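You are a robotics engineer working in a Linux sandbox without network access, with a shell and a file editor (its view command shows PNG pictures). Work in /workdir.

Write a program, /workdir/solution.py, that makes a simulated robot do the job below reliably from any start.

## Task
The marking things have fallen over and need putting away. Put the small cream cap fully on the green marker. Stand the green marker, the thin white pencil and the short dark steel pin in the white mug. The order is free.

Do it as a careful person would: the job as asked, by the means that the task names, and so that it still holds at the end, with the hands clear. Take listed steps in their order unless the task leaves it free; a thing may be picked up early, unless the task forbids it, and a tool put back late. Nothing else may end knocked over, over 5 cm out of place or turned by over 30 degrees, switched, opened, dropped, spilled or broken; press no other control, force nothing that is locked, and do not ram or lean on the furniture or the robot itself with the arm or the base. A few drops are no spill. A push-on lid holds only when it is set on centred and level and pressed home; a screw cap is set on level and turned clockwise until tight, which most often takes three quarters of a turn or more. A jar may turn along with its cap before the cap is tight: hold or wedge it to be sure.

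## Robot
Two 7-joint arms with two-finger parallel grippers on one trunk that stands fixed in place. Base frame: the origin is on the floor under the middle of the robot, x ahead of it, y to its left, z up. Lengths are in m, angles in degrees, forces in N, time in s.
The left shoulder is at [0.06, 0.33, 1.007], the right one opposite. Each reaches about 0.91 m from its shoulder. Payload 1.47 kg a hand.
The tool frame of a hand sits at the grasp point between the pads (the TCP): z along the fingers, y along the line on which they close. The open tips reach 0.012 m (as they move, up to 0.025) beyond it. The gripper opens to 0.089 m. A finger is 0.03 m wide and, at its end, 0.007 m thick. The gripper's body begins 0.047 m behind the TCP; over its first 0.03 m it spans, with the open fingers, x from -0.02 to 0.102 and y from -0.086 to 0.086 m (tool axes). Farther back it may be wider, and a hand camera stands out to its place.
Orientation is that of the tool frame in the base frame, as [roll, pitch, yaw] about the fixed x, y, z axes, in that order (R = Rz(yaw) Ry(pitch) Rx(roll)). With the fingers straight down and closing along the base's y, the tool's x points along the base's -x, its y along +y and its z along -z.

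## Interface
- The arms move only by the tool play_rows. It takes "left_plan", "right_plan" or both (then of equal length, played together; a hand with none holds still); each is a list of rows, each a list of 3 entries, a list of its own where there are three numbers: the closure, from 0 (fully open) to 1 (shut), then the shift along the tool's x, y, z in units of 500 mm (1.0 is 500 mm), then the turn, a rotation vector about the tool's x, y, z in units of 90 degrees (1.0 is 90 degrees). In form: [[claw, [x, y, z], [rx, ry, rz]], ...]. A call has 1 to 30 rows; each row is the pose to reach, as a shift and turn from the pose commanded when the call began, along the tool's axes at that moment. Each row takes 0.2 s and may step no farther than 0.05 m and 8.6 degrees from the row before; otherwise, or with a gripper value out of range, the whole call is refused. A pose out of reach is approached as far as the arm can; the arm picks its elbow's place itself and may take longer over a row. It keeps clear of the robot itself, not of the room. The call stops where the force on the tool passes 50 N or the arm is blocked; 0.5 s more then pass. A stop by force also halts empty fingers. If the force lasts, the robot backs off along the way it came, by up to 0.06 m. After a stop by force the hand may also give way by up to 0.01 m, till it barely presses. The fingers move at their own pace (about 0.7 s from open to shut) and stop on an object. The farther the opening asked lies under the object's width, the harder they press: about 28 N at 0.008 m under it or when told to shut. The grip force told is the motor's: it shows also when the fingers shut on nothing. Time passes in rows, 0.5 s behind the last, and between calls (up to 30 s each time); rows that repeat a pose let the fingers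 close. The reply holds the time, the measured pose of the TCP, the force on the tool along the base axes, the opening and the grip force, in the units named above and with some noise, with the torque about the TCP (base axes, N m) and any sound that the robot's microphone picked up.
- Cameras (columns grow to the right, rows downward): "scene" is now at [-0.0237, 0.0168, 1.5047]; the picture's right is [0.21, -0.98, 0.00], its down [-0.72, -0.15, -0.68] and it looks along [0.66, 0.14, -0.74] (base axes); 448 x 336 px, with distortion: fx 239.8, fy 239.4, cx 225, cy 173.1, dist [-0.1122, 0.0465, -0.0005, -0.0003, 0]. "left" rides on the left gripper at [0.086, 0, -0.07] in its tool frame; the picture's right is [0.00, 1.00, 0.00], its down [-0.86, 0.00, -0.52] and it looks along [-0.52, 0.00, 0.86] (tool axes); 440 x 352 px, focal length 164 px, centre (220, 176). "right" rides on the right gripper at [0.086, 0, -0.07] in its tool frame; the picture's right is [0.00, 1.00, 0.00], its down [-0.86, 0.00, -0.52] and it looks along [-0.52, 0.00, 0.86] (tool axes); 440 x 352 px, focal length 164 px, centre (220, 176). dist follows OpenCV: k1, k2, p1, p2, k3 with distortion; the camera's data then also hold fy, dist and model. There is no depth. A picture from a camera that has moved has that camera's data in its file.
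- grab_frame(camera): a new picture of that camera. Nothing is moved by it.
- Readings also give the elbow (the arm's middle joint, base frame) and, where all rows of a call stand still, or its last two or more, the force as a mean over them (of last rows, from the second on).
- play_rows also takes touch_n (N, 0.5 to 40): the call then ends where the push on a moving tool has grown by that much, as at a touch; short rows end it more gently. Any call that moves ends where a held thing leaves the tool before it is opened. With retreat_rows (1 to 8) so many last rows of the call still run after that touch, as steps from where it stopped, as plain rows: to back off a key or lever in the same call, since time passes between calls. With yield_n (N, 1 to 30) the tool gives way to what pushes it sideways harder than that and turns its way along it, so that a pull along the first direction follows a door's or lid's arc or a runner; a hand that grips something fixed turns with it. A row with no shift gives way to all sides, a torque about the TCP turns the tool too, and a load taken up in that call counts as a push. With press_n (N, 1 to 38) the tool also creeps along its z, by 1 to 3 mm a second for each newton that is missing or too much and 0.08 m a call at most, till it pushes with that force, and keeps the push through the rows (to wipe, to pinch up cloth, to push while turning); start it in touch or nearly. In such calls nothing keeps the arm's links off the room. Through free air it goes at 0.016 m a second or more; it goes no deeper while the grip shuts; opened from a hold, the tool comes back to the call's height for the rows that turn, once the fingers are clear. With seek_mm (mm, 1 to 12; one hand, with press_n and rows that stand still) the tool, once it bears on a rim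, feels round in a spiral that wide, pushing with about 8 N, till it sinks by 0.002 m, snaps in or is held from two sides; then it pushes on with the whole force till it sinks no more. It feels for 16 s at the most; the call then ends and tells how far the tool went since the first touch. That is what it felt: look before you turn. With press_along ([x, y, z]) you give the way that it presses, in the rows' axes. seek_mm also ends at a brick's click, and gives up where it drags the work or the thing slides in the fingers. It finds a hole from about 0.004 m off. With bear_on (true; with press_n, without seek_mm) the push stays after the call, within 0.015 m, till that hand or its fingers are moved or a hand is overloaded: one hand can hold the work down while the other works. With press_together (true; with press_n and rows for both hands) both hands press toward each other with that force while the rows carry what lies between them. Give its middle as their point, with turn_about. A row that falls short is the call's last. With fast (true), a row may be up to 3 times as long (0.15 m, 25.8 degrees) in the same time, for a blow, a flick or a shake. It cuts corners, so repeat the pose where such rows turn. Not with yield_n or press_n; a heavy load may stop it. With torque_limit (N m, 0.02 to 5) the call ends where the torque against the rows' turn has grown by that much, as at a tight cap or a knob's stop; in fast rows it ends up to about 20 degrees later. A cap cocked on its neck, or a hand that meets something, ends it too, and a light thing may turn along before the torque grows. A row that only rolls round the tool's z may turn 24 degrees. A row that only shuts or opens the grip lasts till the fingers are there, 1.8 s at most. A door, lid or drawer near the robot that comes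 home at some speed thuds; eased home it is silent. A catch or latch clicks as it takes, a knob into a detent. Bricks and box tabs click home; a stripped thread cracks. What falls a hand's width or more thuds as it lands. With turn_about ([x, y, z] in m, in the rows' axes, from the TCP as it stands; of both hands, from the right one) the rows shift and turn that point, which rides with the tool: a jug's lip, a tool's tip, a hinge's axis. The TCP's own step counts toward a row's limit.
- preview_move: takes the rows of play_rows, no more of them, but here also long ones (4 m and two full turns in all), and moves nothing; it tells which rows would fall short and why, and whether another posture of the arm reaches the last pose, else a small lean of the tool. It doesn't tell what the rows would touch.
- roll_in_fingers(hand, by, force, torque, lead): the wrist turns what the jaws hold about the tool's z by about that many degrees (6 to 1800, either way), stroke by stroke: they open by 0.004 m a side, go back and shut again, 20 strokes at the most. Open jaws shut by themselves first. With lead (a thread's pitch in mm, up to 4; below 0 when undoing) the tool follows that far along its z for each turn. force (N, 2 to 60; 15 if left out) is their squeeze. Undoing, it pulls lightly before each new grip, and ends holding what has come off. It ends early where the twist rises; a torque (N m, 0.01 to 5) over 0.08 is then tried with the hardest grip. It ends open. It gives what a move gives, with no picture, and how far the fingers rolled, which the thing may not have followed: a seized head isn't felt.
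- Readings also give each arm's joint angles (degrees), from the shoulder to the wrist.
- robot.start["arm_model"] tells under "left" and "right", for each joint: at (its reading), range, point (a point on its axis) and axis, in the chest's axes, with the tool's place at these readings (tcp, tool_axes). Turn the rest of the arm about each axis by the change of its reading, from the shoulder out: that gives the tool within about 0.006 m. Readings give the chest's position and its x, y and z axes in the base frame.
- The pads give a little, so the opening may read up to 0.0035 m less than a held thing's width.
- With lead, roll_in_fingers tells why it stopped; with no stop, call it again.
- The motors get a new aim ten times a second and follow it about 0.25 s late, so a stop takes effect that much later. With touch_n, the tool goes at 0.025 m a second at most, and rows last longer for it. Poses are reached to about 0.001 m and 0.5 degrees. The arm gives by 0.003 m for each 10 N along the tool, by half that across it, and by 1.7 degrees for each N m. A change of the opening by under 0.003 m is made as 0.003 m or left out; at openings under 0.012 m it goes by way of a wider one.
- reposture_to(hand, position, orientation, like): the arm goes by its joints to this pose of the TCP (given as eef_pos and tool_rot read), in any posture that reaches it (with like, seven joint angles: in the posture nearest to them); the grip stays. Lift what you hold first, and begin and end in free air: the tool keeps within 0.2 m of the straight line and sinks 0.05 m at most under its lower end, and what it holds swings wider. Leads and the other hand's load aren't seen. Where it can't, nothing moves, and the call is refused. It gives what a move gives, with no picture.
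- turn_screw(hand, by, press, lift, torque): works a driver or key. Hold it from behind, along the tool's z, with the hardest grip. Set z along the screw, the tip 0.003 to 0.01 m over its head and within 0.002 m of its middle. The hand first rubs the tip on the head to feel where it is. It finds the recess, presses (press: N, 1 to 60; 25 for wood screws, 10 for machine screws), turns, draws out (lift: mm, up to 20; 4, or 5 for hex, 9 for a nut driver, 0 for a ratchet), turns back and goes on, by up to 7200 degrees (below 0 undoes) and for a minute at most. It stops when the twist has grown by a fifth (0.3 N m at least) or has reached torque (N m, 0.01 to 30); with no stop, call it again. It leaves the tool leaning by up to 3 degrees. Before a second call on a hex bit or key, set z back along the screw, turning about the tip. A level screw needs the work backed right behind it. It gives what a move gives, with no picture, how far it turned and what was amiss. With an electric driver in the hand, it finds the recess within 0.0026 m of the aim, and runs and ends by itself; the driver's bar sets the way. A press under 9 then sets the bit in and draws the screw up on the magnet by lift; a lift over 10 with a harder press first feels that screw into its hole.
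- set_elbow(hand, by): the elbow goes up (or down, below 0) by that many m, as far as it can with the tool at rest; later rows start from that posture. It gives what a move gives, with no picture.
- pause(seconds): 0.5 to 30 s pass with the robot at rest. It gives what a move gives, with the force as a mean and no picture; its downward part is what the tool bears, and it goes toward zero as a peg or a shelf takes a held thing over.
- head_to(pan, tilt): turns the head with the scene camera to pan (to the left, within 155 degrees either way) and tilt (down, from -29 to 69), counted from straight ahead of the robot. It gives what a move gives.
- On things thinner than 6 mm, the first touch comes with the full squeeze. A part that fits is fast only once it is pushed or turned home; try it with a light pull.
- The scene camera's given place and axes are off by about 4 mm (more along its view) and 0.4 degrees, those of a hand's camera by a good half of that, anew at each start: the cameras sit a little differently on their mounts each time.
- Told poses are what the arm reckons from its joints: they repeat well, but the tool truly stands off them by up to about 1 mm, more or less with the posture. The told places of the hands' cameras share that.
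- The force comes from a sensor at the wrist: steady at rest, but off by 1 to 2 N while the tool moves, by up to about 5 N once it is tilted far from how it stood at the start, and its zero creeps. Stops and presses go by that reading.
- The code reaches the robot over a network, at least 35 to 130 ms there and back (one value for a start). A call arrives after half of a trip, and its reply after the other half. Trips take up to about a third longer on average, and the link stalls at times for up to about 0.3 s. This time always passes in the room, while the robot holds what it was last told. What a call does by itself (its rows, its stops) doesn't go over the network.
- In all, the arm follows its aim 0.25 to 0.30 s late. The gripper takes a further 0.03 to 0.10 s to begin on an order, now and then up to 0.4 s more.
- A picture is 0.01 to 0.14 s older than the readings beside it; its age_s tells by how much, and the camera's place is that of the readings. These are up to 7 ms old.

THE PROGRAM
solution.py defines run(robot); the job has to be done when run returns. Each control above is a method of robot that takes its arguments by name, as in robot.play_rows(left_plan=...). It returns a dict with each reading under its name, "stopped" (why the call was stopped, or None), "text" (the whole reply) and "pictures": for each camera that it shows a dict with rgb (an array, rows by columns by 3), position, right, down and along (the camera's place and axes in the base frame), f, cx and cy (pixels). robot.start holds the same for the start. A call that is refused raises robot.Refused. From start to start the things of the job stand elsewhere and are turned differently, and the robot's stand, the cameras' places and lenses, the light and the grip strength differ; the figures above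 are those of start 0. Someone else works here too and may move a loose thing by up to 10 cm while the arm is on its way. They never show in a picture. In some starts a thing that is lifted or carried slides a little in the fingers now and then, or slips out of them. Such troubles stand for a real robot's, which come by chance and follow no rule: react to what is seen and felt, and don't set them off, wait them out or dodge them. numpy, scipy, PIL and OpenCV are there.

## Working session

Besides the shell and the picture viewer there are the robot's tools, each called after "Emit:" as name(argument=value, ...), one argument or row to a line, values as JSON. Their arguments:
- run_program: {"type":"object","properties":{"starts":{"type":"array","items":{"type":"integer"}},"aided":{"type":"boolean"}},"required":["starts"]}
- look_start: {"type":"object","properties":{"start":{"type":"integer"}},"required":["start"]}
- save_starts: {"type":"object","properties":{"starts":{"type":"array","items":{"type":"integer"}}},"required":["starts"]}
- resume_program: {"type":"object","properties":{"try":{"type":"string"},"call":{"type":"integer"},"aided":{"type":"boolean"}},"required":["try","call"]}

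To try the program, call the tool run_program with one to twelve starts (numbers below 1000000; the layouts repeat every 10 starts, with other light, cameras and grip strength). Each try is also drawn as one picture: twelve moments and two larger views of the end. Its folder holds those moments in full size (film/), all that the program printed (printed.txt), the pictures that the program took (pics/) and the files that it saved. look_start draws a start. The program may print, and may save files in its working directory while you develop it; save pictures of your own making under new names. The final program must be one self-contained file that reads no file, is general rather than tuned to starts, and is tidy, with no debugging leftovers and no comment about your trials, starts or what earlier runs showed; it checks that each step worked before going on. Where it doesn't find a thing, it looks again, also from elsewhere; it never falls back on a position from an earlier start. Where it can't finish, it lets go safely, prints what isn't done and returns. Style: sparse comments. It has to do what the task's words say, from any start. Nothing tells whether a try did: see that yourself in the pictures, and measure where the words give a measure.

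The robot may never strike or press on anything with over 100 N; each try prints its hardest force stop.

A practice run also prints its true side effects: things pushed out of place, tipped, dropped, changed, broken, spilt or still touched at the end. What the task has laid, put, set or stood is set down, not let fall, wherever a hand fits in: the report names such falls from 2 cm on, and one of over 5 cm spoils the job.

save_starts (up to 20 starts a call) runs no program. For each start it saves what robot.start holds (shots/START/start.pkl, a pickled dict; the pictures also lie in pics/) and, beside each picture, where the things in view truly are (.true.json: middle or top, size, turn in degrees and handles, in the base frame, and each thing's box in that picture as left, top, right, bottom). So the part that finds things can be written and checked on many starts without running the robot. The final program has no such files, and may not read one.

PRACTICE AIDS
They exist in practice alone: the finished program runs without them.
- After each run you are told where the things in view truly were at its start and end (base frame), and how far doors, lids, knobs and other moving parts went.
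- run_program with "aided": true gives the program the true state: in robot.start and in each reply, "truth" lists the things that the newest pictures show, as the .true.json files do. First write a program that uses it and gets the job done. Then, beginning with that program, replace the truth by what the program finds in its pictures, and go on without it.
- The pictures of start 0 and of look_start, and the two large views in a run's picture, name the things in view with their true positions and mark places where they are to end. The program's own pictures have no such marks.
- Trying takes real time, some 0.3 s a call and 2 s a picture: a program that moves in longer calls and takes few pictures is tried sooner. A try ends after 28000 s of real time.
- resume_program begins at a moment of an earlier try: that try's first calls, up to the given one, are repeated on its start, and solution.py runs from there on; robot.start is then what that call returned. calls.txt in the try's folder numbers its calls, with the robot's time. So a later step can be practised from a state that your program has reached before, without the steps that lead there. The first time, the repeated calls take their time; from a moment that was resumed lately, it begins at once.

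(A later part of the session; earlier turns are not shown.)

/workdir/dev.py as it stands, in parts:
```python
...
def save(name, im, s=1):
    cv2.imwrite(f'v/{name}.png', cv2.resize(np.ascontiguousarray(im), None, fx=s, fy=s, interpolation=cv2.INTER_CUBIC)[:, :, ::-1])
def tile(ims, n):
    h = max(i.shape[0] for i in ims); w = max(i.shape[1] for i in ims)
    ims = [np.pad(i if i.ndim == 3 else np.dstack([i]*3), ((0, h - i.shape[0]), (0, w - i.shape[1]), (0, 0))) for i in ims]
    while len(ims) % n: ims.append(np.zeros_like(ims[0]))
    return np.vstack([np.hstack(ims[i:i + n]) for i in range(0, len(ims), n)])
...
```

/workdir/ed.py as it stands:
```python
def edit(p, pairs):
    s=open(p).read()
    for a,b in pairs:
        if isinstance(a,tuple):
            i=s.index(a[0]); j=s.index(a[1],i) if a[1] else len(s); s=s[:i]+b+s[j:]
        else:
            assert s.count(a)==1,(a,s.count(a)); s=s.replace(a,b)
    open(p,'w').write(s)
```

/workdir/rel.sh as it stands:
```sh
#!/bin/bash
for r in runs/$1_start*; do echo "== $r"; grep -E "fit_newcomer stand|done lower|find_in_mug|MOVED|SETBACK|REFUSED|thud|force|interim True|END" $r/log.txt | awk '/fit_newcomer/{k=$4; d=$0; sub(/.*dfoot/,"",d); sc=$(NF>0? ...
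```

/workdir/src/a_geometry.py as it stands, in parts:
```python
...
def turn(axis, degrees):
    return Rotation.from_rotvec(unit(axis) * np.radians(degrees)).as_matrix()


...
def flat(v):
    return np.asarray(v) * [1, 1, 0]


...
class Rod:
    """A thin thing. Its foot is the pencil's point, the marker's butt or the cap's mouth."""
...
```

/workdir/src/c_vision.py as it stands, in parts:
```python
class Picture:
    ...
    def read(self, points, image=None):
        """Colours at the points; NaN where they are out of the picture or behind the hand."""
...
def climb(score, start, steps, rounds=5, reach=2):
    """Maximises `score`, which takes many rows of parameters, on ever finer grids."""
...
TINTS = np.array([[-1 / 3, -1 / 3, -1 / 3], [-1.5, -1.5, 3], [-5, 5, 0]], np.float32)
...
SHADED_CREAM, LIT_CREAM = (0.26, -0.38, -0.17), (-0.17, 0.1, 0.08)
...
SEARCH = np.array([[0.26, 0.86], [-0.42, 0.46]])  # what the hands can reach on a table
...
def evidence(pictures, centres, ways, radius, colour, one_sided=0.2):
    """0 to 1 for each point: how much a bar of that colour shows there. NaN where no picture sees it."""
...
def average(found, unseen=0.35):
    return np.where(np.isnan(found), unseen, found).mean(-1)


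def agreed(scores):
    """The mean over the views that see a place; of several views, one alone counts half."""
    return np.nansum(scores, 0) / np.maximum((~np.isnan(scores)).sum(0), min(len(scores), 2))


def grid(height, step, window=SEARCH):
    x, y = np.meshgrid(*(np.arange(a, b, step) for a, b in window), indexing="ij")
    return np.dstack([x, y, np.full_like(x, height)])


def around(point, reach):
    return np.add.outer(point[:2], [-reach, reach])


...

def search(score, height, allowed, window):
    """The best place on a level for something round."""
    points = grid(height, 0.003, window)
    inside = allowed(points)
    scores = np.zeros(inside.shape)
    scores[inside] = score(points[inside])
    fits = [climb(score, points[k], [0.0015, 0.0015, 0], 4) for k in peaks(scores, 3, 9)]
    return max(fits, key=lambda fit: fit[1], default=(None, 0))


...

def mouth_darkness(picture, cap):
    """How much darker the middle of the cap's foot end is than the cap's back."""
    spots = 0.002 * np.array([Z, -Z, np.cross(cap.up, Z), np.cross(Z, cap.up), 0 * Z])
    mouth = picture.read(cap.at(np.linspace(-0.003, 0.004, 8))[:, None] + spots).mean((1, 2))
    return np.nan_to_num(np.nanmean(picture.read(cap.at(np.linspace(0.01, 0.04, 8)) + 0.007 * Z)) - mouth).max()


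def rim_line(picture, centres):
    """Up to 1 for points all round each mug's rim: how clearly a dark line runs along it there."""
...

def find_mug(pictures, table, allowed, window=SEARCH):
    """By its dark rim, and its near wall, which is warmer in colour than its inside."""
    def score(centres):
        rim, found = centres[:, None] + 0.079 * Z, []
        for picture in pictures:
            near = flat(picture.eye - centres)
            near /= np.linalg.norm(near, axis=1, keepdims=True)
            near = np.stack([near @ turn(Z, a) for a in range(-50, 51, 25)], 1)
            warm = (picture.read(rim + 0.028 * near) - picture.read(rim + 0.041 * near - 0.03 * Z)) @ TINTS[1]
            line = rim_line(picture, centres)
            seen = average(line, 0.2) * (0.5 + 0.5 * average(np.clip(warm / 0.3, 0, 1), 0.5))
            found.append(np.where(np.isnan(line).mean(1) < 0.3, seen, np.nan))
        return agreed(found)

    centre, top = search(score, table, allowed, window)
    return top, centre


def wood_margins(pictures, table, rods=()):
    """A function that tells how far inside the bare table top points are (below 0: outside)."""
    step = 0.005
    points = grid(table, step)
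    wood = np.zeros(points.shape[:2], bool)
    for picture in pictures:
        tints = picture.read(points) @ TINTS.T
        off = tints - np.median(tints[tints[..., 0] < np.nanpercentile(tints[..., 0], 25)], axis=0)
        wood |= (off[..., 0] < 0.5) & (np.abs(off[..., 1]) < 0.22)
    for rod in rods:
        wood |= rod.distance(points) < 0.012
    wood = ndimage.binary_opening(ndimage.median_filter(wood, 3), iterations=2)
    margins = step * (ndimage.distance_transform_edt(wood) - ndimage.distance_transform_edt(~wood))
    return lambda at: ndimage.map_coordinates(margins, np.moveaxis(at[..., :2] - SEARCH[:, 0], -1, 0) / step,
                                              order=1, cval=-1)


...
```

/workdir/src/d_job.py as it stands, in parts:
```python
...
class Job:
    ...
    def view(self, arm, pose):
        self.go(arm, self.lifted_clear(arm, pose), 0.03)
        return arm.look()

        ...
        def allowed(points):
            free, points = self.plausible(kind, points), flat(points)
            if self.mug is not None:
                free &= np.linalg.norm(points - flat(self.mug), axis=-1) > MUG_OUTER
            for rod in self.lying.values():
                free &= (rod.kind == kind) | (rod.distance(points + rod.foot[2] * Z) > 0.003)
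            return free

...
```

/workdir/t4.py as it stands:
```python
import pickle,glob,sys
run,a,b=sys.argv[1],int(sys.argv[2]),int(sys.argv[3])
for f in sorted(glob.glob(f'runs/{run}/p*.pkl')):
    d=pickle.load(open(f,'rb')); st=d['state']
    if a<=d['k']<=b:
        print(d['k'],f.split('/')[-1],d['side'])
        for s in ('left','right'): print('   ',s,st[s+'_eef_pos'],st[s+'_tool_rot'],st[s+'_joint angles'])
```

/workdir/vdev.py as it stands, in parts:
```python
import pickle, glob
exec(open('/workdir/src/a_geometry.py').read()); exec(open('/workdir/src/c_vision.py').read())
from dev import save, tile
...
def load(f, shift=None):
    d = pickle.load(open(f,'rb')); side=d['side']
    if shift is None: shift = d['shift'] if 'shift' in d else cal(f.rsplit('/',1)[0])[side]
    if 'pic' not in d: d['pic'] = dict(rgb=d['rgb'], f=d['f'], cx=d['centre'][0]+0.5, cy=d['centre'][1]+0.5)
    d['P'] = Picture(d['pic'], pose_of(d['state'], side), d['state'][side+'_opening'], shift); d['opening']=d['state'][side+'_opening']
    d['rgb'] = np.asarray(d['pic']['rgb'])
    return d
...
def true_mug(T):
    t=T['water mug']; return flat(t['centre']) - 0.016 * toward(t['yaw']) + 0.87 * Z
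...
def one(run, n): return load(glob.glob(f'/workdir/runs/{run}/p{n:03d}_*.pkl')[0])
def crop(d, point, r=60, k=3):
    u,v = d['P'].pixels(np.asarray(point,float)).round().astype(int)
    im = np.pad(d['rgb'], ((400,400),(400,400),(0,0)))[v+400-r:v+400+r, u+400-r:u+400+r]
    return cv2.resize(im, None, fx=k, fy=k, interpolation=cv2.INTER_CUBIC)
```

Emit:
run_program(
  starts=[41,42,43,44,45,46,47,48,49,50],
  aided=true,
)

```text
start 41: the program ran to its end; ended at 478 s after 289 calls; force stops 0; side effects: none; picture: runs/030_start41/film.png
truly, at the start (base frame, m): timber marker middle [0.571, 0.209, 0.876], turned -90.0 degrees; water mug middle [0.734, -0.041, 0.91], turned -142.0 degrees; mechanical pencil middle [0.543, 0.089, 0.874], turned -90.0 degrees; steel pin middle [0.548, -0.01, 0.875], turned -90.0 degrees; marker cap middle [0.58, -0.081, 0.897], turned -90.0 degrees
truly, at the end (base frame, m): timber marker middle [0.708, -0.004, 0.945], turned -133.0 degrees; water mug middle [0.702, 0.017, 0.91], turned -145.0 degrees; mechanical pencil middle [0.721, 0.043, 0.929], turned -176.0 degrees; steel pin middle [0.724, 0.004, 0.921], turned 41.0 degrees; pale end board middle [0.733, 0.435, 0.879], turned -128.0 degrees
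the mug is not where it was; looking again
the left hand did not get there (out of reach); looking again

start 42: the program ran to its end; ended at 278 s after 165 calls; force stops 0; side effects: none; picture: runs/030_start42/film.png
truly, at the start (base frame, m): timber marker middle [0.521, 0.109, 0.876], turned -90.0 degrees; water mug middle [0.691, 0.088, 0.91], turned 169.0 degrees; mechanical pencil middle [0.493, -0.011, 0.874], turned -90.0 degrees; steel pin middle [0.498, -0.11, 0.875], turned -90.0 degrees; marker cap middle [0.53, -0.181, 0.897], turned -90.0 degrees
truly, at the end (base frame, m): timber marker middle [0.7, 0.055, 0.944], turned -135.0 degrees; water mug middle [0.692, 0.088, 0.91], turned 169.0 degrees; mechanical pencil middle [0.733, 0.063, 0.944], turned -144.0 degrees; steel pin middle [0.717, 0.064, 0.92], turned -163.0 degrees; pale end board middle [0.683, 0.335, 0.879], turned -128.0 degrees; marker cap middle [0.699, 0.044, 1.009], turned -148.0 degrees

start 43: the program ran to its end; ended at 298 s after 182 calls; force stops 0; side effects: none; picture: runs/030_start43/film.png
truly, at the start (base frame, m): timber marker middle [0.571, 0.209, 0.876], turned -90.0 degrees; water mug middle [0.723, 0.044, 0.91], turned 83.0 degrees; mechanical pencil middle [0.543, 0.089, 0.874], turned -90.0 degrees; steel pin middle [0.548, -0.01, 0.875], turned -90.0 degrees; marker cap middle [0.58, -0.081, 0.897], turned -90.0 degrees
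truly, at the end (base frame, m): timber marker middle [0.749, 0.019, 0.945], turned -101.0 degrees; water mug middle [0.721, 0.042, 0.91], turned 84.0 degrees; mechanical pencil middle [0.694, 0.004, 0.947], turned -151.0 degrees; steel pin middle [0.731, 0.007, 0.921], turned 45.0 degrees; pale end board middle [0.733, 0.435, 0.879], turned -128.0 degrees

start 44: the program ran to its end; ended at 351 s after 220 calls; force stops 0; side effects: none; picture: runs/030_start44/film.png
truly, at the start (base frame, m): timber marker middle [0.521, 0.159, 0.876], turned -90.0 degrees; water mug middle [0.687, -0.006, 0.91], turned -157.0 degrees; mechanical pencil middle [0.493, 0.039, 0.874], turned -90.0 degrees; steel pin middle [0.498, -0.06, 0.875], turned -90.0 degrees; marker cap middle [0.53, -0.131, 0.897], turned -90.0 degrees
truly, at the end (base frame, m): timber marker middle [0.732, -0.011, 0.945], turned -143.0 degrees; water mug middle [0.689, -0.009, 0.91], turned -156.0 degrees; mechanical pencil middle [0.688, 0.001, 0.928], turned -113.0 degrees; steel pin middle [0.715, 0.017, 0.921], turned -45.0 degrees; pale end board middle [0.683, 0.385, 0.879], turned -128.0 degrees
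the mug is not to be seen; looking again

start 45: the program ran to its end; ended at 284 s after 171 calls; force stops 0; side effects: none; picture: runs/030_start45/film.png
truly, at the start (base frame, m): timber marker middle [0.471, 0.209, 0.876], turned -90.0 degrees; water mug middle [0.587, -0.067, 0.91], turned -50.0 degrees; mechanical pencil middle [0.443, 0.089, 0.874], turned -90.0 degrees; steel pin middle [0.448, -0.01, 0.875], turned -90.0 degrees; marker cap middle [0.48, -0.081, 0.897], turned -90.0 degrees
truly, at the end (base frame, m): timber marker middle [0.6, -0.077, 0.945], turned -177.0 degrees; water mug middle [0.588, -0.067, 0.91], turned -50.0 degrees; mechanical pencil middle [0.562, -0.051, 0.929], turned -126.0 degrees; steel pin middle [0.589, -0.034, 0.921], turned 164.0 degrees; pale end board middle [0.633, 0.435, 0.879], turned -128.0 degrees; marker cap middle [0.605, -0.083, 1.01], turned -116.0 degrees

start 46: the program ran to its end; ended at 320 s after 192 calls; force stops 0; side effects: none; picture: runs/030_start46/film.png
truly, at the start (base frame, m): timber marker middle [0.521, 0.159, 0.876], turned -90.0 degrees; water mug middle [0.659, -0.048, 0.91], turned 91.0 degrees; mechanical pencil middle [0.493, 0.039, 0.874], turned -90.0 degrees; steel pin middle [0.498, -0.06, 0.875], turned -90.0 degrees; marker cap middle [0.53, -0.131, 0.897], turned -90.0 degrees
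truly, at the end (base frame, m): timber marker middle [0.657, -0.097, 0.945], turned -142.0 degrees; water mug middle [0.659, -0.051, 0.91], turned 91.0 degrees; mechanical pencil middle [0.677, -0.056, 0.93], turned -26.0 degrees; steel pin middle [0.668, -0.044, 0.921], turned -87.0 degrees; pale end board middle [0.683, 0.385, 0.879], turned -128.0 degrees; marker cap middle [0.655, -0.102, 1.01], turned -142.0 degrees
the pin has moved; looking again

start 47: the program ran to its end; ended at 344 s after 211 calls; force stops 0; side effects: none; picture: runs/030_start47/film.png
truly, at the start (base frame, m): timber marker middle [0.571, 0.159, 0.876], turned -90.0 degrees; water mug middle [0.741, 0.015, 0.91], turned 37.0 degrees; mechanical pencil middle [0.543, 0.039, 0.874], turned -90.0 degrees; steel pin middle [0.547, -0.06, 0.875], turned -90.0 degrees; marker cap middle [0.58, -0.131, 0.897], turned -90.0 degrees
truly, at the end (base frame, m): timber marker middle [0.736, -0.011, 0.931], turned 14.0 degrees; water mug middle [0.741, 0.011, 0.91], turned 39.0 degrees; mechanical pencil middle [0.743, 0.009, 0.928], turned 116.0 degrees; steel pin middle [0.739, 0.023, 0.921], turned -40.0 degrees; pale end board middle [0.733, 0.385, 0.879], turned -128.0 degrees
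the marker has moved; looking again

start 48: the program ran to its end; ended at 295 s after 177 calls; force stops 0; side effects: none; picture: runs/030_start48/film.png
truly, at the start (base frame, m): timber marker middle [0.521, 0.159, 0.876], turned -90.0 degrees; water mug middle [0.684, -0.114, 0.91], turned 117.0 degrees; mechanical pencil middle [0.493, 0.039, 0.874], turned -90.0 degrees; steel pin middle [0.498, -0.06, 0.875], turned -90.0 degrees; marker cap middle [0.53, -0.131, 0.897], turned -90.0 degrees
truly, at the end (base frame, m): timber marker middle [0.72, -0.123, 0.945], turned -30.0 degrees; water mug middle [0.684, -0.109, 0.91], turned 115.0 degrees; mechanical pencil middle [0.683, -0.091, 0.947], turned -35.0 degrees; steel pin middle [0.708, -0.108, 0.92], turned -57.0 degrees; pale end board middle [0.683, 0.385, 0.879], turned -128.0 degrees; marker cap middle [0.729, -0.124, 1.01], turned -42.0 degrees

start 49: the program ran to its end; ended at 346 s after 202 calls; force stops 0; side effects: none; picture: runs/030_start49/film.png
truly, at the start (base frame, m): timber marker middle [0.521, 0.109, 0.876], turned -90.0 degrees; water mug middle [0.641, -0.198, 0.91], turned -14.0 degrees; mechanical pencil middle [0.493, -0.011, 0.874], turned -90.0 degrees; steel pin middle [0.497, -0.11, 0.875], turned -90.0 degrees; marker cap middle [0.53, -0.181, 0.897], turned -90.0 degrees
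truly, at the end (base frame, m): timber marker middle [0.635, -0.159, 0.945], turned 38.0 degrees; water mug middle [0.643, -0.193, 0.91], turned -16.0 degrees; mechanical pencil middle [0.625, -0.203, 0.928], turned -27.0 degrees; steel pin middle [0.635, -0.212, 0.921], turned 30.0 degrees; marker cap middle [0.638, -0.15, 1.009], turned 81.0 degrees; pale end board middle [0.683, 0.335, 0.879], turned -128.0 degrees
the marker has moved; looking again

start 50: the program ran to its end; ended at 298 s after 181 calls; force stops 0; side effects: none; picture: runs/030_start50/film.png
truly, at the start (base frame, m): timber marker middle [0.521, 0.159, 0.876], turned -90.0 degrees; water mug middle [0.679, -0.086, 0.91], turned -148.0 degrees; mechanical pencil middle [0.493, 0.039, 0.874], turned -90.0 degrees; steel pin middle [0.497, -0.06, 0.875], turned -90.0 degrees; marker cap middle [0.53, -0.131, 0.897], turned -90.0 degrees
truly, at the end (base frame, m): timber marker middle [0.671, -0.098, 0.945], turned -137.0 degrees; water mug middle [0.68, -0.085, 0.91], turned -148.0 degrees; mechanical pencil middle [0.709, -0.048, 0.947], turned -37.0 degrees; steel pin middle [0.705, -0.097, 0.921], turned 42.0 degrees; pale end board middle [0.683, 0.385, 0.879], turned -128.0 degrees; marker cap middle [0.665, -0.105, 1.009], turned -152.0 degrees
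```

```bash
cd /workdir; ./rel.sh 030 26
```

```text
== runs/030_start41
      [32] MOVED mug [0.734, -0.041, 0.91] -> [0.697, 0.016, 0.91] tilt 0 0 go view
      [82] MOVED marker [0.55, 0.156, 0.881] -> [0.55, 0.156, 0.877] tilt 86 89 put_down g
      [100] SETBACK stand the mug is not where it was
pin 0.94  [ 0.1 -0.   0.7] dang 2.2 lower 0.2
      [150] find_in_mug stand pin n=2 0.59 lean 23 true 162
pencil 0.89  [ 0.   0.  -2.3] dang 1.3 lower -0.7
      [173] MOVED mug [0.698, 0.016, 0.91] -> [0.702, 0.017, 0.91] tilt 0 0 let_go stand
      [174] MOVED pencil [0.747, 0.026, 0.949] -> [0.728, 0.042, 0.932] tilt 4 38 let_go stand
      [175] MOVED pencil [0.728, 0.042, 0.932] -> [0.722, 0.044, 0.929] tilt 38 41 let_go stand
      [180] find_in_mug stand pencil n=2 0.70 lean 39 true 41
capped 0.90  [ 0.   0.  -2.6] dang 1.2 lower -1.5
      [209] find_in_mug stand capped marker n=2 0.40 lean 8 true 6
      [218] find_in_mug look_in_mug pin n=3 0.21 lean 15 true 162
      [218] find_in_mug look_in_mug pencil n=3 0.76 lean 41 true 42
      [218] find_in_mug look_in_mug capped marker n=3 0.29 lean 8 true 6
      [239] find_in_mug look_in_mug pin n=3 0.19 lean 36 true 162
      [260] SETBACK pick the left hand did not get there (out of reach)
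      [282] find_in_mug look_in_mug pin n=3 0.28 lean 20 true 162
      [289] find_in_mug look_in_mug pencil n=3 0.77 lean 41 true 42
      [289] find_in_mug look_in_mug capped marker n=3 0.27 lean 8 true 6
      [289] find_in_mug look_in_mug pin n=3 0.32 lean 20 true 162
      [289] END {'marker': (6, 0.874), 'mug': (0, 0.87), 'pencil': (42, 0.871), 'pin': (162, 0.874), 'cap': (6, 0.981), 'plate': (0, 0.857)} cpu 53 time 478.2
== runs/030_start42
pin 0.85  [ 0.1 -0.   1.2] dang 2.1 lower 1.1
      [98] find_in_mug stand pin n=2 0.56 lean 23 true 20
pencil 0.99  [0.  0.  1.7] dang 0.8 lower -1.3
      [121] MOVED pencil [0.74, 0.082, 0.948] -> [0.733, 0.063, 0.944] tilt 5 16 let_go stand
      [127] find_in_mug stand pencil n=2 0.54 lean 14 true 16
capped 0.92  [ 0.2 -0.   4.3] dang 3.5 lower -2.1
      [156] find_in_mug stand capped marker n=2 0.50 lean 32 true 9
      [165] find_in_mug look_in_mug pin n=3 0.25 lean 15 true 20
      [165] find_in_mug look_in_mug pencil n=3 0.60 lean 17 true 16
      [165] find_in_mug look_in_mug capped marker n=3 0.36 lean 7 true 9
      [165] END {'marker': (9, 0.873), 'mug': (0, 0.87), 'pencil': (16, 0.872), 'pin': (20, 0.874), 'cap': (9, 0.98), 'plate': (0, 0.857)} cpu 23 time 278.4
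== runs/030_start43
      [79] MOVED marker [0.548, 0.154, 0.88] -> [0.548, 0.15, 0.877] tilt 86 90 put_down g
pin 0.91  [ 0.   0.  -0.1] dang 0.1 lower 0.6
      [109] find_in_mug stand pin n=2 0.53 lean 16 true 161
pencil 0.83  [ 0.  -0.   2.4] dang 1.1 lower -1.2
      [132] MOVED mug [0.723, 0.044, 0.91] -> [0.721, 0.042, 0.91] tilt 0 0 let_go stand
      [139] find_in_mug stand pencil n=2 0.35 lean 7 true 4
capped 0.94  [0.  0.  0.3] dang 0.1 lower 40.3
capped 0.97  [ 0.  -0.   0.3] dang 0.4 lower -1.9
      [173] find_in_mug stand capped marker n=2 0.37 lean 7 true 7
      [182] find_in_mug look_in_mug pin n=3 0.25 lean 23 true 161
      [182] find_in_mug look_in_mug pencil n=3 0.42 lean 9 true 5
      [182] find_in_mug look_in_mug capped marker n=3 0.37 lean 7 true 7
      [182] END {'marker': (7, 0.874), 'mug': (0, 0.87), 'pencil': (5, 0.874), 'pin': (161, 0.874), 'cap': (7, 0.981)} cpu 22 time 297.5
== runs/030_start44
pin 0.98  [-0.   0.   1.1] dang 0.1 lower 0.2
      [153] find_in_mug stand pin n=2 0.74 lean 23 true 18
pencil 0.94  [ 0.1 -0.  -1.9] dang 2.5 lower -0.5
      [175] MOVED mug [0.687, -0.006, 0.91] -> [0.689, -0.009, 0.91] tilt 0 0 let_go stand
      [176] MOVED pencil [0.718, -0.032, 0.948] -> [0.709, -0.036, 0.946] tilt 2 8 let_go stand
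      [177] MOVED pencil [0.709, -0.036, 0.946] -> [0.688, 0.001, 0.928] tilt 8 43 let_go stand
      [182] find_in_mug stand pencil n=2 0.77 lean 41 true 43
capped 0.86  [-0.   0.   2.5] dang 0.8 lower 0.2
      [211] find_in_mug stand capped marker n=2 0.46 lean 7 true 7
      [220] find_in_mug look_in_mug pin n=3 0.73 lean 16 true 18
      [220] find_in_mug look_in_mug pencil n=3 0.78 lean 41 true 43
      [220] find_in_mug look_in_mug capped marker n=3 0.57 lean 7 true 7
      [220] END {'marker': (7, 0.874), 'mug': (0, 0.87), 'pencil': (43, 0.871), 'pin': (18, 0.874), 'cap': (7, 0.981), 'plate': (0, 0.857)} cpu 43 time 351.2
== runs/030_start45
      [75] MOVED marker [0.45, 0.155, 0.88] -> [0.45, 0.158, 0.877] tilt 87 89 put_down g
pin 0.93  [ 0.1 -0.  -2.5] dang 3.1 lower 1.4
      [106] find_in_mug stand pin n=2 0.65 lean 16 true 164
pencil 0.89  [ 0.1  0.  -1.6] dang 2.6 lower -1.6
      [129] MOVED pencil [0.586, -0.088, 0.948] -> [0.575, -0.088, 0.946] tilt 2 9 let_go stand
      [130] MOVED pencil [0.575, -0.088, 0.946] -> [0.561, -0.05, 0.929] tilt 9 42 let_go stand
      [135] find_in_mug stand pencil n=2 0.87 lean 40 true 42
capped 0.97  [0.  0.  0.3] dang 0.2 lower -2.1
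      [162] find_in_mug stand capped marker n=2 0.61 lean 7 true 7
      [171] find_in_mug look_in_mug pin n=3 0.62 lean 17 true 164
      [171] find_in_mug look_in_mug pencil n=3 0.72 lean 40 true 42
      [171] find_in_mug look_in_mug capped marker n=3 0.53 lean 7 true 7
      [171] END {'marker': (7, 0.874), 'mug': (0, 0.87), 'pencil': (42, 0.871), 'pin': (164, 0.874), 'cap': (7, 0.981)} cpu 18 time 283.7
== runs/030_start46
      [79] MOVED pin [0.498, -0.06, 0.875] -> [0.452, -0.035, 0.875] tilt 90 90 go grasp
      [80] MOVED pin [0.452, -0.035, 0.875] -> [0.452, -0.031, 0.875] tilt 90 90 confirm grasp
      [80] SETBACK grasp the pin has moved
      [81] MOVED pin [0.452, -0.031, 0.875] -> [0.423, 0.012, 0.875] tilt 90 90 free_hands run
pin 0.96  [ 0.  -0.   1.7] dang 1.1 lower -0.3
      [126] find_in_mug stand pin n=2 0.65 lean 23 true 162
pencil 0.67  [0.1 0.  4.1] dang 2.2 lower -1.9
      [155] find_in_mug stand pencil n=2 0.72 lean 8 true 7
capped 0.89  [ 0.1  0.  -2.8] dang 2.5 lower -1.5
      [176] MOVED mug [0.659, -0.048, 0.91] -> [0.659, -0.051, 0.91] tilt 0 0 let_go stand
      [176] MOVED pencil [0.694, -0.063, 0.947] -> [0.688, -0.049, 0.945] tilt 7 15 let_go stand
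      [177] MOVED pencil [0.688, -0.049, 0.945] -> [0.677, -0.056, 0.93] tilt 15 41 let_go stand
      [183] find_in_mug stand capped marker n=2 0.51 lean 0 true 4
      [192] find_in_mug look_in_mug pin n=3 0.51 lean 12 true 162
      [192] find_in_mug look_in_mug pencil n=3 0.78 lean 39 true 41
      [192] find_in_mug look_in_mug capped marker n=3 0.37 lean 8 true 4
      [192] END {'marker': (4, 0.874), 'mug': (0, 0.87), 'pencil': (41, 0.871), 'pin': (162, 0.873), 'cap': (4, 0.982)} cpu 31 time 319.5
== runs/030_start47
      [22] MOVED marker [0.571, 0.159, 0.876] -> [0.526, 0.188, 0.877] tilt 90 90 go grasp
      [23] MOVED marker [0.526, 0.188, 0.877] -> [0.521, 0.207, 0.877] tilt 90 90 settle grasp
      [25] SETBACK grasp the marker has moved
pin 0.96  [0.  0.  0.1] dang 0.6 lower 0.3
      [128] find_in_mug stand pin n=2 0.70 lean 17 true 18
      [128] done choose_grasp pencil left pencil interim True cost 1.42 yaw -0
      [131] done choose_grasp pencil left pencil interim True cost 1.01 yaw -0
pencil 0.95  [0.  0.  1.2] dang 0.5 lower -1.7
      [166] MOVED mug [0.741, 0.015, 0.91] -> [0.742, 0.012, 0.91] tilt 0 0 let_go stand
      [173] find_in_mug stand pencil n=2 0.56 lean 8 true 4
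capped 0.92  [0.  0.  3.2] dang 1.7 lower -0.9
      [195] MOVED pencil [0.746, -0.027, 0.947] -> [0.744, -0.029, 0.947] tilt 4 5 let_go stand
      [196] MOVED marker [0.713, -0.025, 0.945] -> [0.736, -0.011, 0.931] tilt 8 42 let_go stand
      [196] MOVED pencil [0.744, -0.029, 0.947] -> [0.743, 0.009, 0.928] tilt 5 42 let_go stand
      [202] find_in_mug stand capped marker n=2 0.64 lean 39 true 42
      [211] find_in_mug look_in_mug pin n=3 0.43 lean 11 true 19
      [211] find_in_mug look_in_mug pencil n=3 0.57 lean 40 true 42
      [211] find_in_mug look_in_mug capped marker n=3 0.62 lean 39 true 42
      [211] END {'marker': (42, 0.872), 'mug': (0, 0.87), 'pencil': (42, 0.87), 'pin': (19, 0.874), 'cap': (42, 0.954), 'plate': (0, 0.857)} cpu 36 time 344.4
== runs/030_start48
pin 0.97  [0. 0. 1.] dang 0.9 lower 0.6
      [101] find_in_mug stand pin n=2 0.73 lean 23 true 19
pencil 0.60  [0.  0.  0.4] dang 0.1 lower -0.9
      [121] MOVED mug [0.684, -0.113, 0.91] -> [0.682, -0.109, 0.91] tilt 0 0 let_go stand
      [121] MOVED pin [0.708, -0.111, 0.92] -> [0.707, -0.108, 0.92] tilt 20 20 let_go stand
      [128] find_in_mug stand pencil n=2 0.64 lean 3 true 4
capped 0.98  [-0.  -0.   0.4] dang 0.2 lower 39.0
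capped 0.96  [ 0.  -0.   0.6] dang 0.4 lower -1.8
      [159] find_in_mug stand capped marker n=2 0.55 lean 7 true 7
      [177] find_in_mug look_in_mug pin n=3 0.29 lean 23 true 20
      [177] find_in_mug look_in_mug pencil n=3 0.57 lean 9 true 4
      [177] find_in_mug look_in_mug capped marker n=3 0.56 lean 7 true 7
      [177] END {'marker': (7, 0.874), 'mug': (0, 0.87), 'pencil': (4, 0.874), 'pin': (20, 0.874), 'cap': (7, 0.981)} cpu 21 time 295.3
== runs/030_start49
      [22] MOVED marker [0.521, 0.109, 0.876] -> [0.582, 0.065, 0.877] tilt 90 90 go grasp
      [23] SETBACK grasp the marker has moved
      [93] MOVED marker [0.524, 0.054, 0.879] -> [0.524, 0.051, 0.877] tilt 88 89 put_down g
pin 0.90  [-0.  -0.   0.3] dang 0.2 lower 0.5
      [124] find_in_mug stand pin n=2 0.56 lean 23 true 162
pencil 0.45  [ 0.  -0.   0.3] dang 0.8 lower -0.2
      [156] MOVED mug [0.641, -0.198, 0.91] -> [0.643, -0.194, 0.91] tilt 0 0 let_go stand
      [157] MOVED pencil [0.653, -0.167, 0.948] -> [0.658, -0.175, 0.946] tilt 5 9 let_go stand
      [158] MOVED pencil [0.658, -0.175, 0.946] -> [0.625, -0.204, 0.928] tilt 9 43 let_go stand
      [163] find_in_mug stand pencil n=2 0.66 lean 41 true 43
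capped 0.96  [ 0.  -0.   3.3] dang 1.6 lower -2.1
      [193] find_in_mug stand capped marker n=2 0.60 lean 8 true 8
      [202] find_in_mug look_in_mug pin n=3 0.39 lean 14 true 162
      [202] find_in_mug look_in_mug pencil n=3 0.66 lean 42 true 43
      [202] find_in_mug look_in_mug capped marker n=3 0.54 lean 8 true 8
      [202] END {'marker': (8, 0.874), 'mug': (0, 0.87), 'pencil': (43, 0.871), 'pin': (162, 0.874), 'cap': (8, 0.981), 'plate': (0, 0.857)} cpu 40 time 345.5
== runs/030_start50
pin 0.95  [ 0.   0.  -1.2] dang 1.0 lower 0.7
      [103] find_in_mug stand pin n=2 0.63 lean 16 true 163
pencil 0.67  [ 0.1  0.  -1.2] dang 2.7 lower -0.2
      [134] find_in_mug stand pencil n=2 0.80 lean 0 true 2
capped 0.98  [ 0.  -0.   1.6] dang 1.2 lower -0.3
      [163] find_in_mug stand capped marker n=2 0.55 lean 8 true 8
      [181] find_in_mug look_in_mug pin n=3 0.33 lean 17 true 163
      [181] find_in_mug look_in_mug pencil n=3 0.65 lean 4 true 2
      [181] find_in_mug look_in_mug capped marker n=3 0.43 lean 8 true 8
      [181] END {'marker': (8, 0.874), 'mug': (0, 0.87), 'pencil': (2, 0.874), 'pin': (163, 0.874), 'cap': (8, 0.981)} cpu 22 time 297.5
```

```bash
cd /workdir && grep -E "find_mug" runs/030_start44/log.txt | head -8; grep -n -E "^\[(15[0-9]|16[0-9])\]" runs/030_start43/log.txt | cut -c1-140; python t4.py 030_start43 155 166;  grep -n -E "^\[(14[0-9]|15[0-3])\]" runs/030_start48/log.txt | cut -c1-140; python t4.py 030_start48 141 152; python - <<'EOF'
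for r,c in (('030_start43','ck15*stand'),('030_start48','ck14*stand')):
    import glob
    for f in glob.glob(f'/workdir/runs/{r}/{c}.txt'):
        d=eval(open(f).read()); print(f,d['mug'],d['stood'],{k:(v['centre'],v['tilt']) for k,v in d['T'].items()})
EOF
```

```text
[18] find_mug survey n=6 0.16 [9.8 2.6] table 0.8675
[28] find_mug survey n=4 0.29 [ 0.4 -0.8] table 0.8675
[38] find_mug survey n=4 0.31 [-0.2 -1.6] table 0.8675
[115] find_mug survey n=6 0.29 [ 0.8 -0.8] table 0.8704
[125] find_mug survey n=4 0.37 [-0.2 -1. ] table 0.8704
[139] find_mug locate_mug n=1 0.63 [ 0.6 -0.4] table 0.8701
[141] find_mug locate_mug n=1 0.59 [ 1.1 -0.6] table 0.8701
[153] find_mug locate_mug n=1 0.58 [ 0.8 -0.4] table 0.8701
76:[151] in hand timber marker left [-47.7   0.8  18.5] model None tilt 90 exp 90 op 0.015
77:[151] done grasp 
78:[151] done pick 
79:[154] find_mug locate_mug n=1 0.56 [-0.5  2.8] table 0.8700
80:[156] find_mug locate_mug n=1 0.52 [0.4 3.5] table 0.8700
81:[156] fit_newcomer stand capped marker 0.94 dfoot [0.  0.  0.3] dang 0.1
82:[158] done lower 40.3
83:[161] find_mug locate_mug n=1 0.55 [0.6 3.2] table 0.8700
84:[161] fit_newcomer stand capped marker 0.97 dfoot [ 0.  -0.   0.3] dang 0.4
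85:[165] done lower -1.9
156 p038_stand.pkl right
    left [0.6991, 0.0113, 1.1042] [-128.4, -83.0, -106.1] [-110.8, -30.3, 117.8, 104.0, 130.8, 59.1, -123.3]
    right [0.6509, -0.0912, 1.0111] [-179.7, -60.1, 59.7] [49.6, 15.3, -40.9, 111.9, 89.5, 48.0, -109.0]
161 p039_stand.pkl right
    left [0.7412, 0.0338, 1.1057] [140.9, -83.0, -15.7] [-120.3, -37.2, 119.6, 95.3, 129.2, 63.9, -107.2]
    right [0.651, -0.0912, 1.0111] [-179.7, -60.1, 59.7] [49.6, 15.3, -40.9, 111.9, 89.5, 48.0, -109.0]
74:[140] in hand timber marker right [-49.   -0.4  19.1] model None tilt 89 exp 90 op 0.0144
75:[140] done grasp 
76:[140] done pick 
77:[143] find_mug locate_mug n=1 0.86 [-1.4  0.9] table 0.8705
78:[145] find_mug locate_mug n=1 0.78 [-1.8  1.1] table 0.8705
79:[145] fit_newcomer stand capped marker 0.98 dfoot [-0.  -0.   0.4] dang 0.2
80:[146] done lower 39.0
81:[149] find_mug locate_mug n=1 0.82 [-1.3  1.1] table 0.8705
82:[149] fit_newcomer stand capped marker 0.96 dfoot [ 0.  -0.   0.6] dang 0.4
83:[151] done lower -1.8
143 p035_stand.pkl left
    left [0.5623, -0.0153, 1.0396] [180.0, -59.8, -39.9] [104.8, 8.8, -66.4, 118.2, 110.4, 5.5, -104.1]
    right [0.6002, -0.1017, 1.1665] [151.5, -83.2, 77.0] [-71.4, 39.2, 90.0, 128.1, -55.0, -22.8, 4.7]
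145 p036_stand.pkl left
    left [0.5624, -0.0152, 1.0397] [180.0, -59.7, -40.0] [104.8, 8.8, -66.3, 118.2, 110.3, 5.5, -104.1]
    right [0.6835, -0.1028, 1.1079] [152.7, -83.6, 75.5] [-51.9, 52.4, 73.6, 113.5, -57.8, -20.9, -3.4]
149 p037_stand.pkl left
    left [0.5626, -0.0152, 1.0397] [180.0, -59.8, -40.0] [104.7, 8.8, -66.3, 118.2, 110.3, 5.5, -104.0]
    right [0.7099, -0.1366, 1.1074] [-131.4, -82.9, -0.3] [-55.8, 69.6, 83.3, 108.7, -63.4, -7.9, -3.5]
/workdir/runs/030_start43/ck151_stand.txt [0.7199375000000007, 0.028312500000000358, 0.87] [('pin', [0.008167083322704622, -0.008167083322704626, 0.004], [0.10530229320569966, -0.2579414499534265, 0.9604049330576893]), ('pencil', [-0.03313125584171504, -0.008877493247016463, 0.004], [0.04477693786361023, -0.10810109067186502, 0.9931309984242317])] {'timber marker': ([0.548, 0.151, 0.907], 90), 'water mug': ([0.721, 0.042, 0.91], 0), 'mechanical pencil': ([0.694, 0.004, 0.947], 4), 'steel pin': ([0.731, 0.007, 0.921], 161), 'marker cap': ([0.613, 0.149, 0.907], 90), 'pale end board': ([0.733, 0.435, 0.879], 90)}
/workdir/runs/030_start48/ck140_stand.txt [0.6882500000000008, -0.1216874999999995, 0.8704999999999999] [('pin', [0.0, 0.0, 0.004], [0.29598324499567547, 0.26650451083850457, 0.9172618297871984]), ('pencil', [2.1002692605377106e-18, 0.0343, 0.004], [-0.047122795001660465, -0.0024696010396470765, 0.9988860511899925])] {'timber marker': ([0.5, 0.106, 0.907], 89), 'water mug': ([0.682, -0.109, 0.91], 0), 'mechanical pencil': ([0.682, -0.09, 0.947], 4), 'steel pin': ([0.707, -0.108, 0.92], 20), 'marker cap': ([0.565, 0.103, 0.908], 90), 'pale end board': ([0.683, 0.385, 0.879], 90)}
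```

```bash
cd /workdir && cat > tv.py <<'EOF'
from vdev import *
ims=[]
for n in range(1,15):
    d=one('030_start44',n); m=true_mug(d['truth']); P=d['P']
    print(n,d['side'],d['shift'].round(4), round(float(np.nanmean(rim_line(P,m[None]))),2), round(float(np.nanmean(rim_line(P,m[None]-0.0025*Z))),2), np.linalg.norm(P.eye-m).round(2))
    ims.append(crop(d,m+0.05*Z,r=40,k=3))
save('mug',tile(ims,5))
EOF
python tv.py; grep -h "find_mug survey" runs/0{24,30}_start*/log.txt | awk '{print $4,$5}' | sort | tr '\n' ';'
```

```text
1 left [-0.0011 -0.0003 -0.001 ] 0.8 -0.06 0.42
2 left [-0.0011 -0.0003 -0.001 ] 0.58 0.06 0.38
3 left [-0.0011 -0.0003 -0.001 ] 0.17 -0.29 0.37
4 right [-0.0008  0.0041  0.0049] -0.23 0.55 0.41
5 right [-0.0008  0.004   0.0049] -0.2 0.12 0.37
6 right [-0.0008  0.004   0.0049] 0.14 0.43 0.37
7 left [-0.0011 -0.0003 -0.001 ] nan nan 0.4
8 left [-0.0011 -0.0003 -0.001 ] 0.49 -0.05 0.32
9 right [-0.0008  0.004   0.0049] nan nan 0.39
10 right [-0.0008  0.004   0.0049] -0.0 0.38 0.32
11 left [-0.0011 -0.0003 -0.001 ] nan nan 0.47
12 left [-0.0011 -0.0003 -0.001 ] 0.17 -0.21 0.42
13 right [-0.0008  0.004   0.0049] nan nan 0.47
14 right [-0.0008  0.004   0.0049] 0.05 0.64 0.41
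n=4 0.29;n=4 0.31;n=4 0.37;n=6 0.16;n=6 0.29;n=6 0.37;n=6 0.38;n=6 0.40;n=6 0.40;n=6 0.41;n=6 0.41;n=6 0.41;n=6 0.42;n=6 0.42;n=6 0.42;n=6 0.43;n=6 0.44;n=6 0.44;n=6 0.44;n=6 0.44;n=6 0.44;n=6 0.49;n=6 0.49;n=6 0.50;n=6 0.51;n=6 0.54;n=6 0.55;n=6 0.58;n=6 0.58;n=6 0.59;n=6 0.59;n=6 0.59;n=6 0.60;n=6 0.62;n=6 0.64;n=6 0.64;n=6 0.64;n=6 0.66;n=6 0.66;n=6 0.66;n=6 0.68;n=6 0.71;n=6 0.75;n=6 0.75;n=6 0.82;n=6 0.84;/workdir/tv.py:5: RuntimeWarning: Mean of empty slice
  print(n,d['side'],d['shift'].round(4), round(float(np.nanmean(rim_line(P,m[None]))),2), round(float(np.nanmean(rim_line(P,m[None]-0.0025*Z))),2), np.linalg.norm(P.eye-m).round(2))
```

View /workdir/v/mug.png

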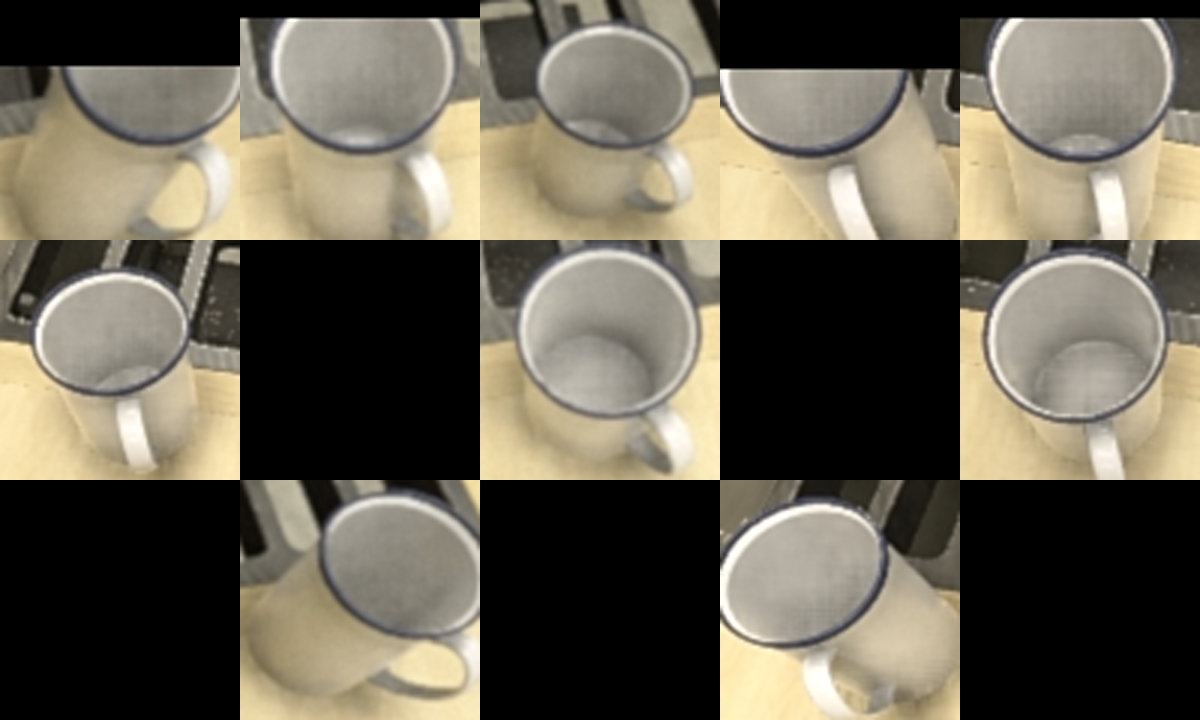

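```bash
cd /workdir && cat > /tmp/e5.py <<'EOF'
from ed import edit
edit('src/c_vision.py', [
(('def search(score', 'def mouth_darkness'), '''def search(pictures, score, height, allowed, window):
    """The best place on a level for something round, and its score. The views may differ by a few millimetres."""
    points = grid(height, 0.003, window)
    inside = allowed(points)
    if not inside.any():
        return 0, None
    maps = np.full((len(pictures), *inside.shape), np.nan)
    maps[:, inside] = [score(picture, points[inside]) for picture in pictures]
    maps = np.where(np.isnan(maps), np.nan, ndimage.maximum_filter(np.nan_to_num(maps), (1, 3, 3)))
    k = np.unravel_index(np.argmax(agreed(maps)), inside.shape)
    fits = [climb(lambda rows: np.nan_to_num(score(picture, rows)), points[k], [0.002, 0.002, 0])
            for picture, found in zip(pictures, maps) if not np.isnan(found[k])]
    if not fits:
        return 0, None
    places, scores = zip(*fits)
    return sum(scores) / max(len(scores), min(len(pictures), 2)), np.average(places, 0, np.square(scores) + 1e-6)


def find_standing_cap(pictures, table, allowed, window=SEARCH):
    def score(picture, feet):
        sight = feet - picture.eye
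        steep = np.abs(sight[:, 2:]) / (np.linalg.norm(sight[:, :2], axis=1, keepdims=True) + 1e-6)
        bulge = 0.006 * steep
        side, ends = (evidence([picture], feet[:, None] + h[..., None] * Z, Z, 0.0068, SHADED_CREAM) for h in
                      (np.linspace(0.002, 0.052, 11) - 0.8 * bulge,
                       (bulge + 0.004) * [-1, -1.5, 1, 1.5] + [0, 0, 0.055, 0.055]))
        seen = average(side) - 0.6 * np.maximum(average(ends[:, :2], 0), average(ends[:, 2:], 0))
        return np.where((steep[:, 0] < 3.2) & (np.isnan(side).mean(1) < 0.4), seen, np.nan)

    top, foot = search(pictures, score, table, allowed, window)
    return top, Rod("cap", foot, Z)


'''),
])
EOF
cp src/c_vision.py /tmp/c_old.py; python - <<'EOF'
s=open('/workdir/src/c_vision.py').read()
a=s.index('def find_mug'); b=s.index('def wood_margins')
new='''def mug_score(picture, centres):
    """By its dark rim, and its near wall, which is warmer in colour than its inside. NaN where it is out of view."""
    rim, near = centres[:, None] + 0.079 * Z, flat(picture.eye - centres)
    near /= np.linalg.norm(near, axis=1, keepdims=True)
    near = np.stack([near @ turn(Z, a) for a in range(-50, 51, 25)], 1)
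    warm = (picture.read(rim + 0.028 * near) - picture.read(rim + 0.041 * near - 0.03 * Z)) @ TINTS[1]
    line = rim_line(picture, centres)
    seen = average(line, 0.2) * (0.5 + 0.5 * average(np.clip(warm / 0.3, 0, 1), 0.5))
    return np.where(np.isnan(line).mean(1) < 0.3, seen, np.nan)


def find_mug(pictures, table, allowed, window=SEARCH):
    """Each view is fitted by itself, as they may differ by more than the rim is wide."""
    points = grid(table, 0.003, window)
    inside = allowed(points)
    maps = np.full((len(pictures), *inside.shape), np.nan)
    maps[:, inside] = [mug_score(picture, points[inside]) for picture in pictures]
    maps = np.where(np.isnan(maps), np.nan, ndimage.maximum_filter(np.nan_to_num(maps), (1, 3, 3)))
    k = np.unravel_index(np.argmax(agreed(maps)), inside.shape)
    places, scores = zip(*(climb(lambda rows: np.nan_to_num(mug_score(picture, rows)), points[k], [0.002, 0.002, 0])
                           for picture in pictures))
    return agreed(np.where(np.isnan(maps[:, k[0], k[1]]), np.nan, scores)), np.average(places, 0, np.square(scores) + 1e-6)


'''
open('/workdir/src/c_vision.py','w').write(s[:a]+new+s[b:])
EOF
cat > t10.py <<'EOF'
from vdev import *
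from multiprocessing import Pool
import itertools, warnings; warnings.simplefilter('ignore')
def job(fs):
    ds=[load(f) for f in fs]; ps=[d['P'] for d in ds]; T=ds[-1]['truth']
    if 'water mug' not in T: return None
    m=true_mug(T); table=ds[-1]['table']
    mg=wood_margins(ps if len(ps)>=4 else ps,table) if len(ps)==6 else (lambda p: np.ones(p.shape[:-1]))
    s,c=find_mug(ps,table,lambda p:(mg(p)>-0.06)&(np.linalg.norm(flat(p-m),axis=-1)<0.03))
    f,cf=find_mug(ps,table,lambda p:(mg(p)>-0.06)&(np.linalg.norm(flat(p-m),axis=-1)>0.03), SEARCH if len(ps)>3 else around(m,0.1))
    return fs[0][5:],len(ps),round(float(s),2),np.round((c-m)[:2]*1000,1).tolist(),round(float(f),2),len(ds[0]['stood'])
sets=[]
for run in sorted(glob.glob('runs/024_*')+glob.glob('runs/030_*')+glob.glob('runs/014_*')):
    fs=sorted(glob.glob(run+'/p*.pkl'))
    for tag,g in itertools.groupby(fs,key=lambda f:f.split('_',2)[-1][:-4]):
        g=list(g)
        if tag=='overview':
            sets.append(g[:6])
            if len(g)>=10: sets.append(g[6:10])
        if tag=='look_in_mug': sets.append(g[:3])
        if tag=='stand': sets.append(g[1:2])
with Pool(8) as p: R=[r for r in p.map(job,sets) if r]
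for n in (6,4,3,1):
    Q=[r for r in R if r[1]==n]; print(n,len(Q),'true',np.sort([r[2] for r in Q])[:10],'false',np.sort([r[4] for r in Q])[-8:],'err',np.abs([r[3] for r in Q]).mean(0).round(1),np.sort([np.hypot(*r[3]) for r in Q])[-6:].round(1))
for r in R:
    if r[2]<r[4]+0.1: print(r)
EOF
nproc; time python t10.py
```

```text
2multiprocessing.pool.RemoteTraceback: 
"""
Traceback (most recent call last):
  File "/workdir/t10.py", line 5, in job
    ds=[load(f) for f in fs]; ps=[d['P'] for d in ds]; T=ds[-1]['truth']
                                                         ~~^^^^
IndexError: list index out of range
"""

The above exception was the direct cause of the following exception:

Traceback (most recent call last):
  File "/workdir/t10.py", line 22, in <module>
    with Pool(8) as p: R=[r for r in p.map(job,sets) if r]
                                     ~~~~~^^^^^^^^^^
IndexError: list index out of range

real	4m21.544s
user	7m25.284s
sys	1m5.877s
```

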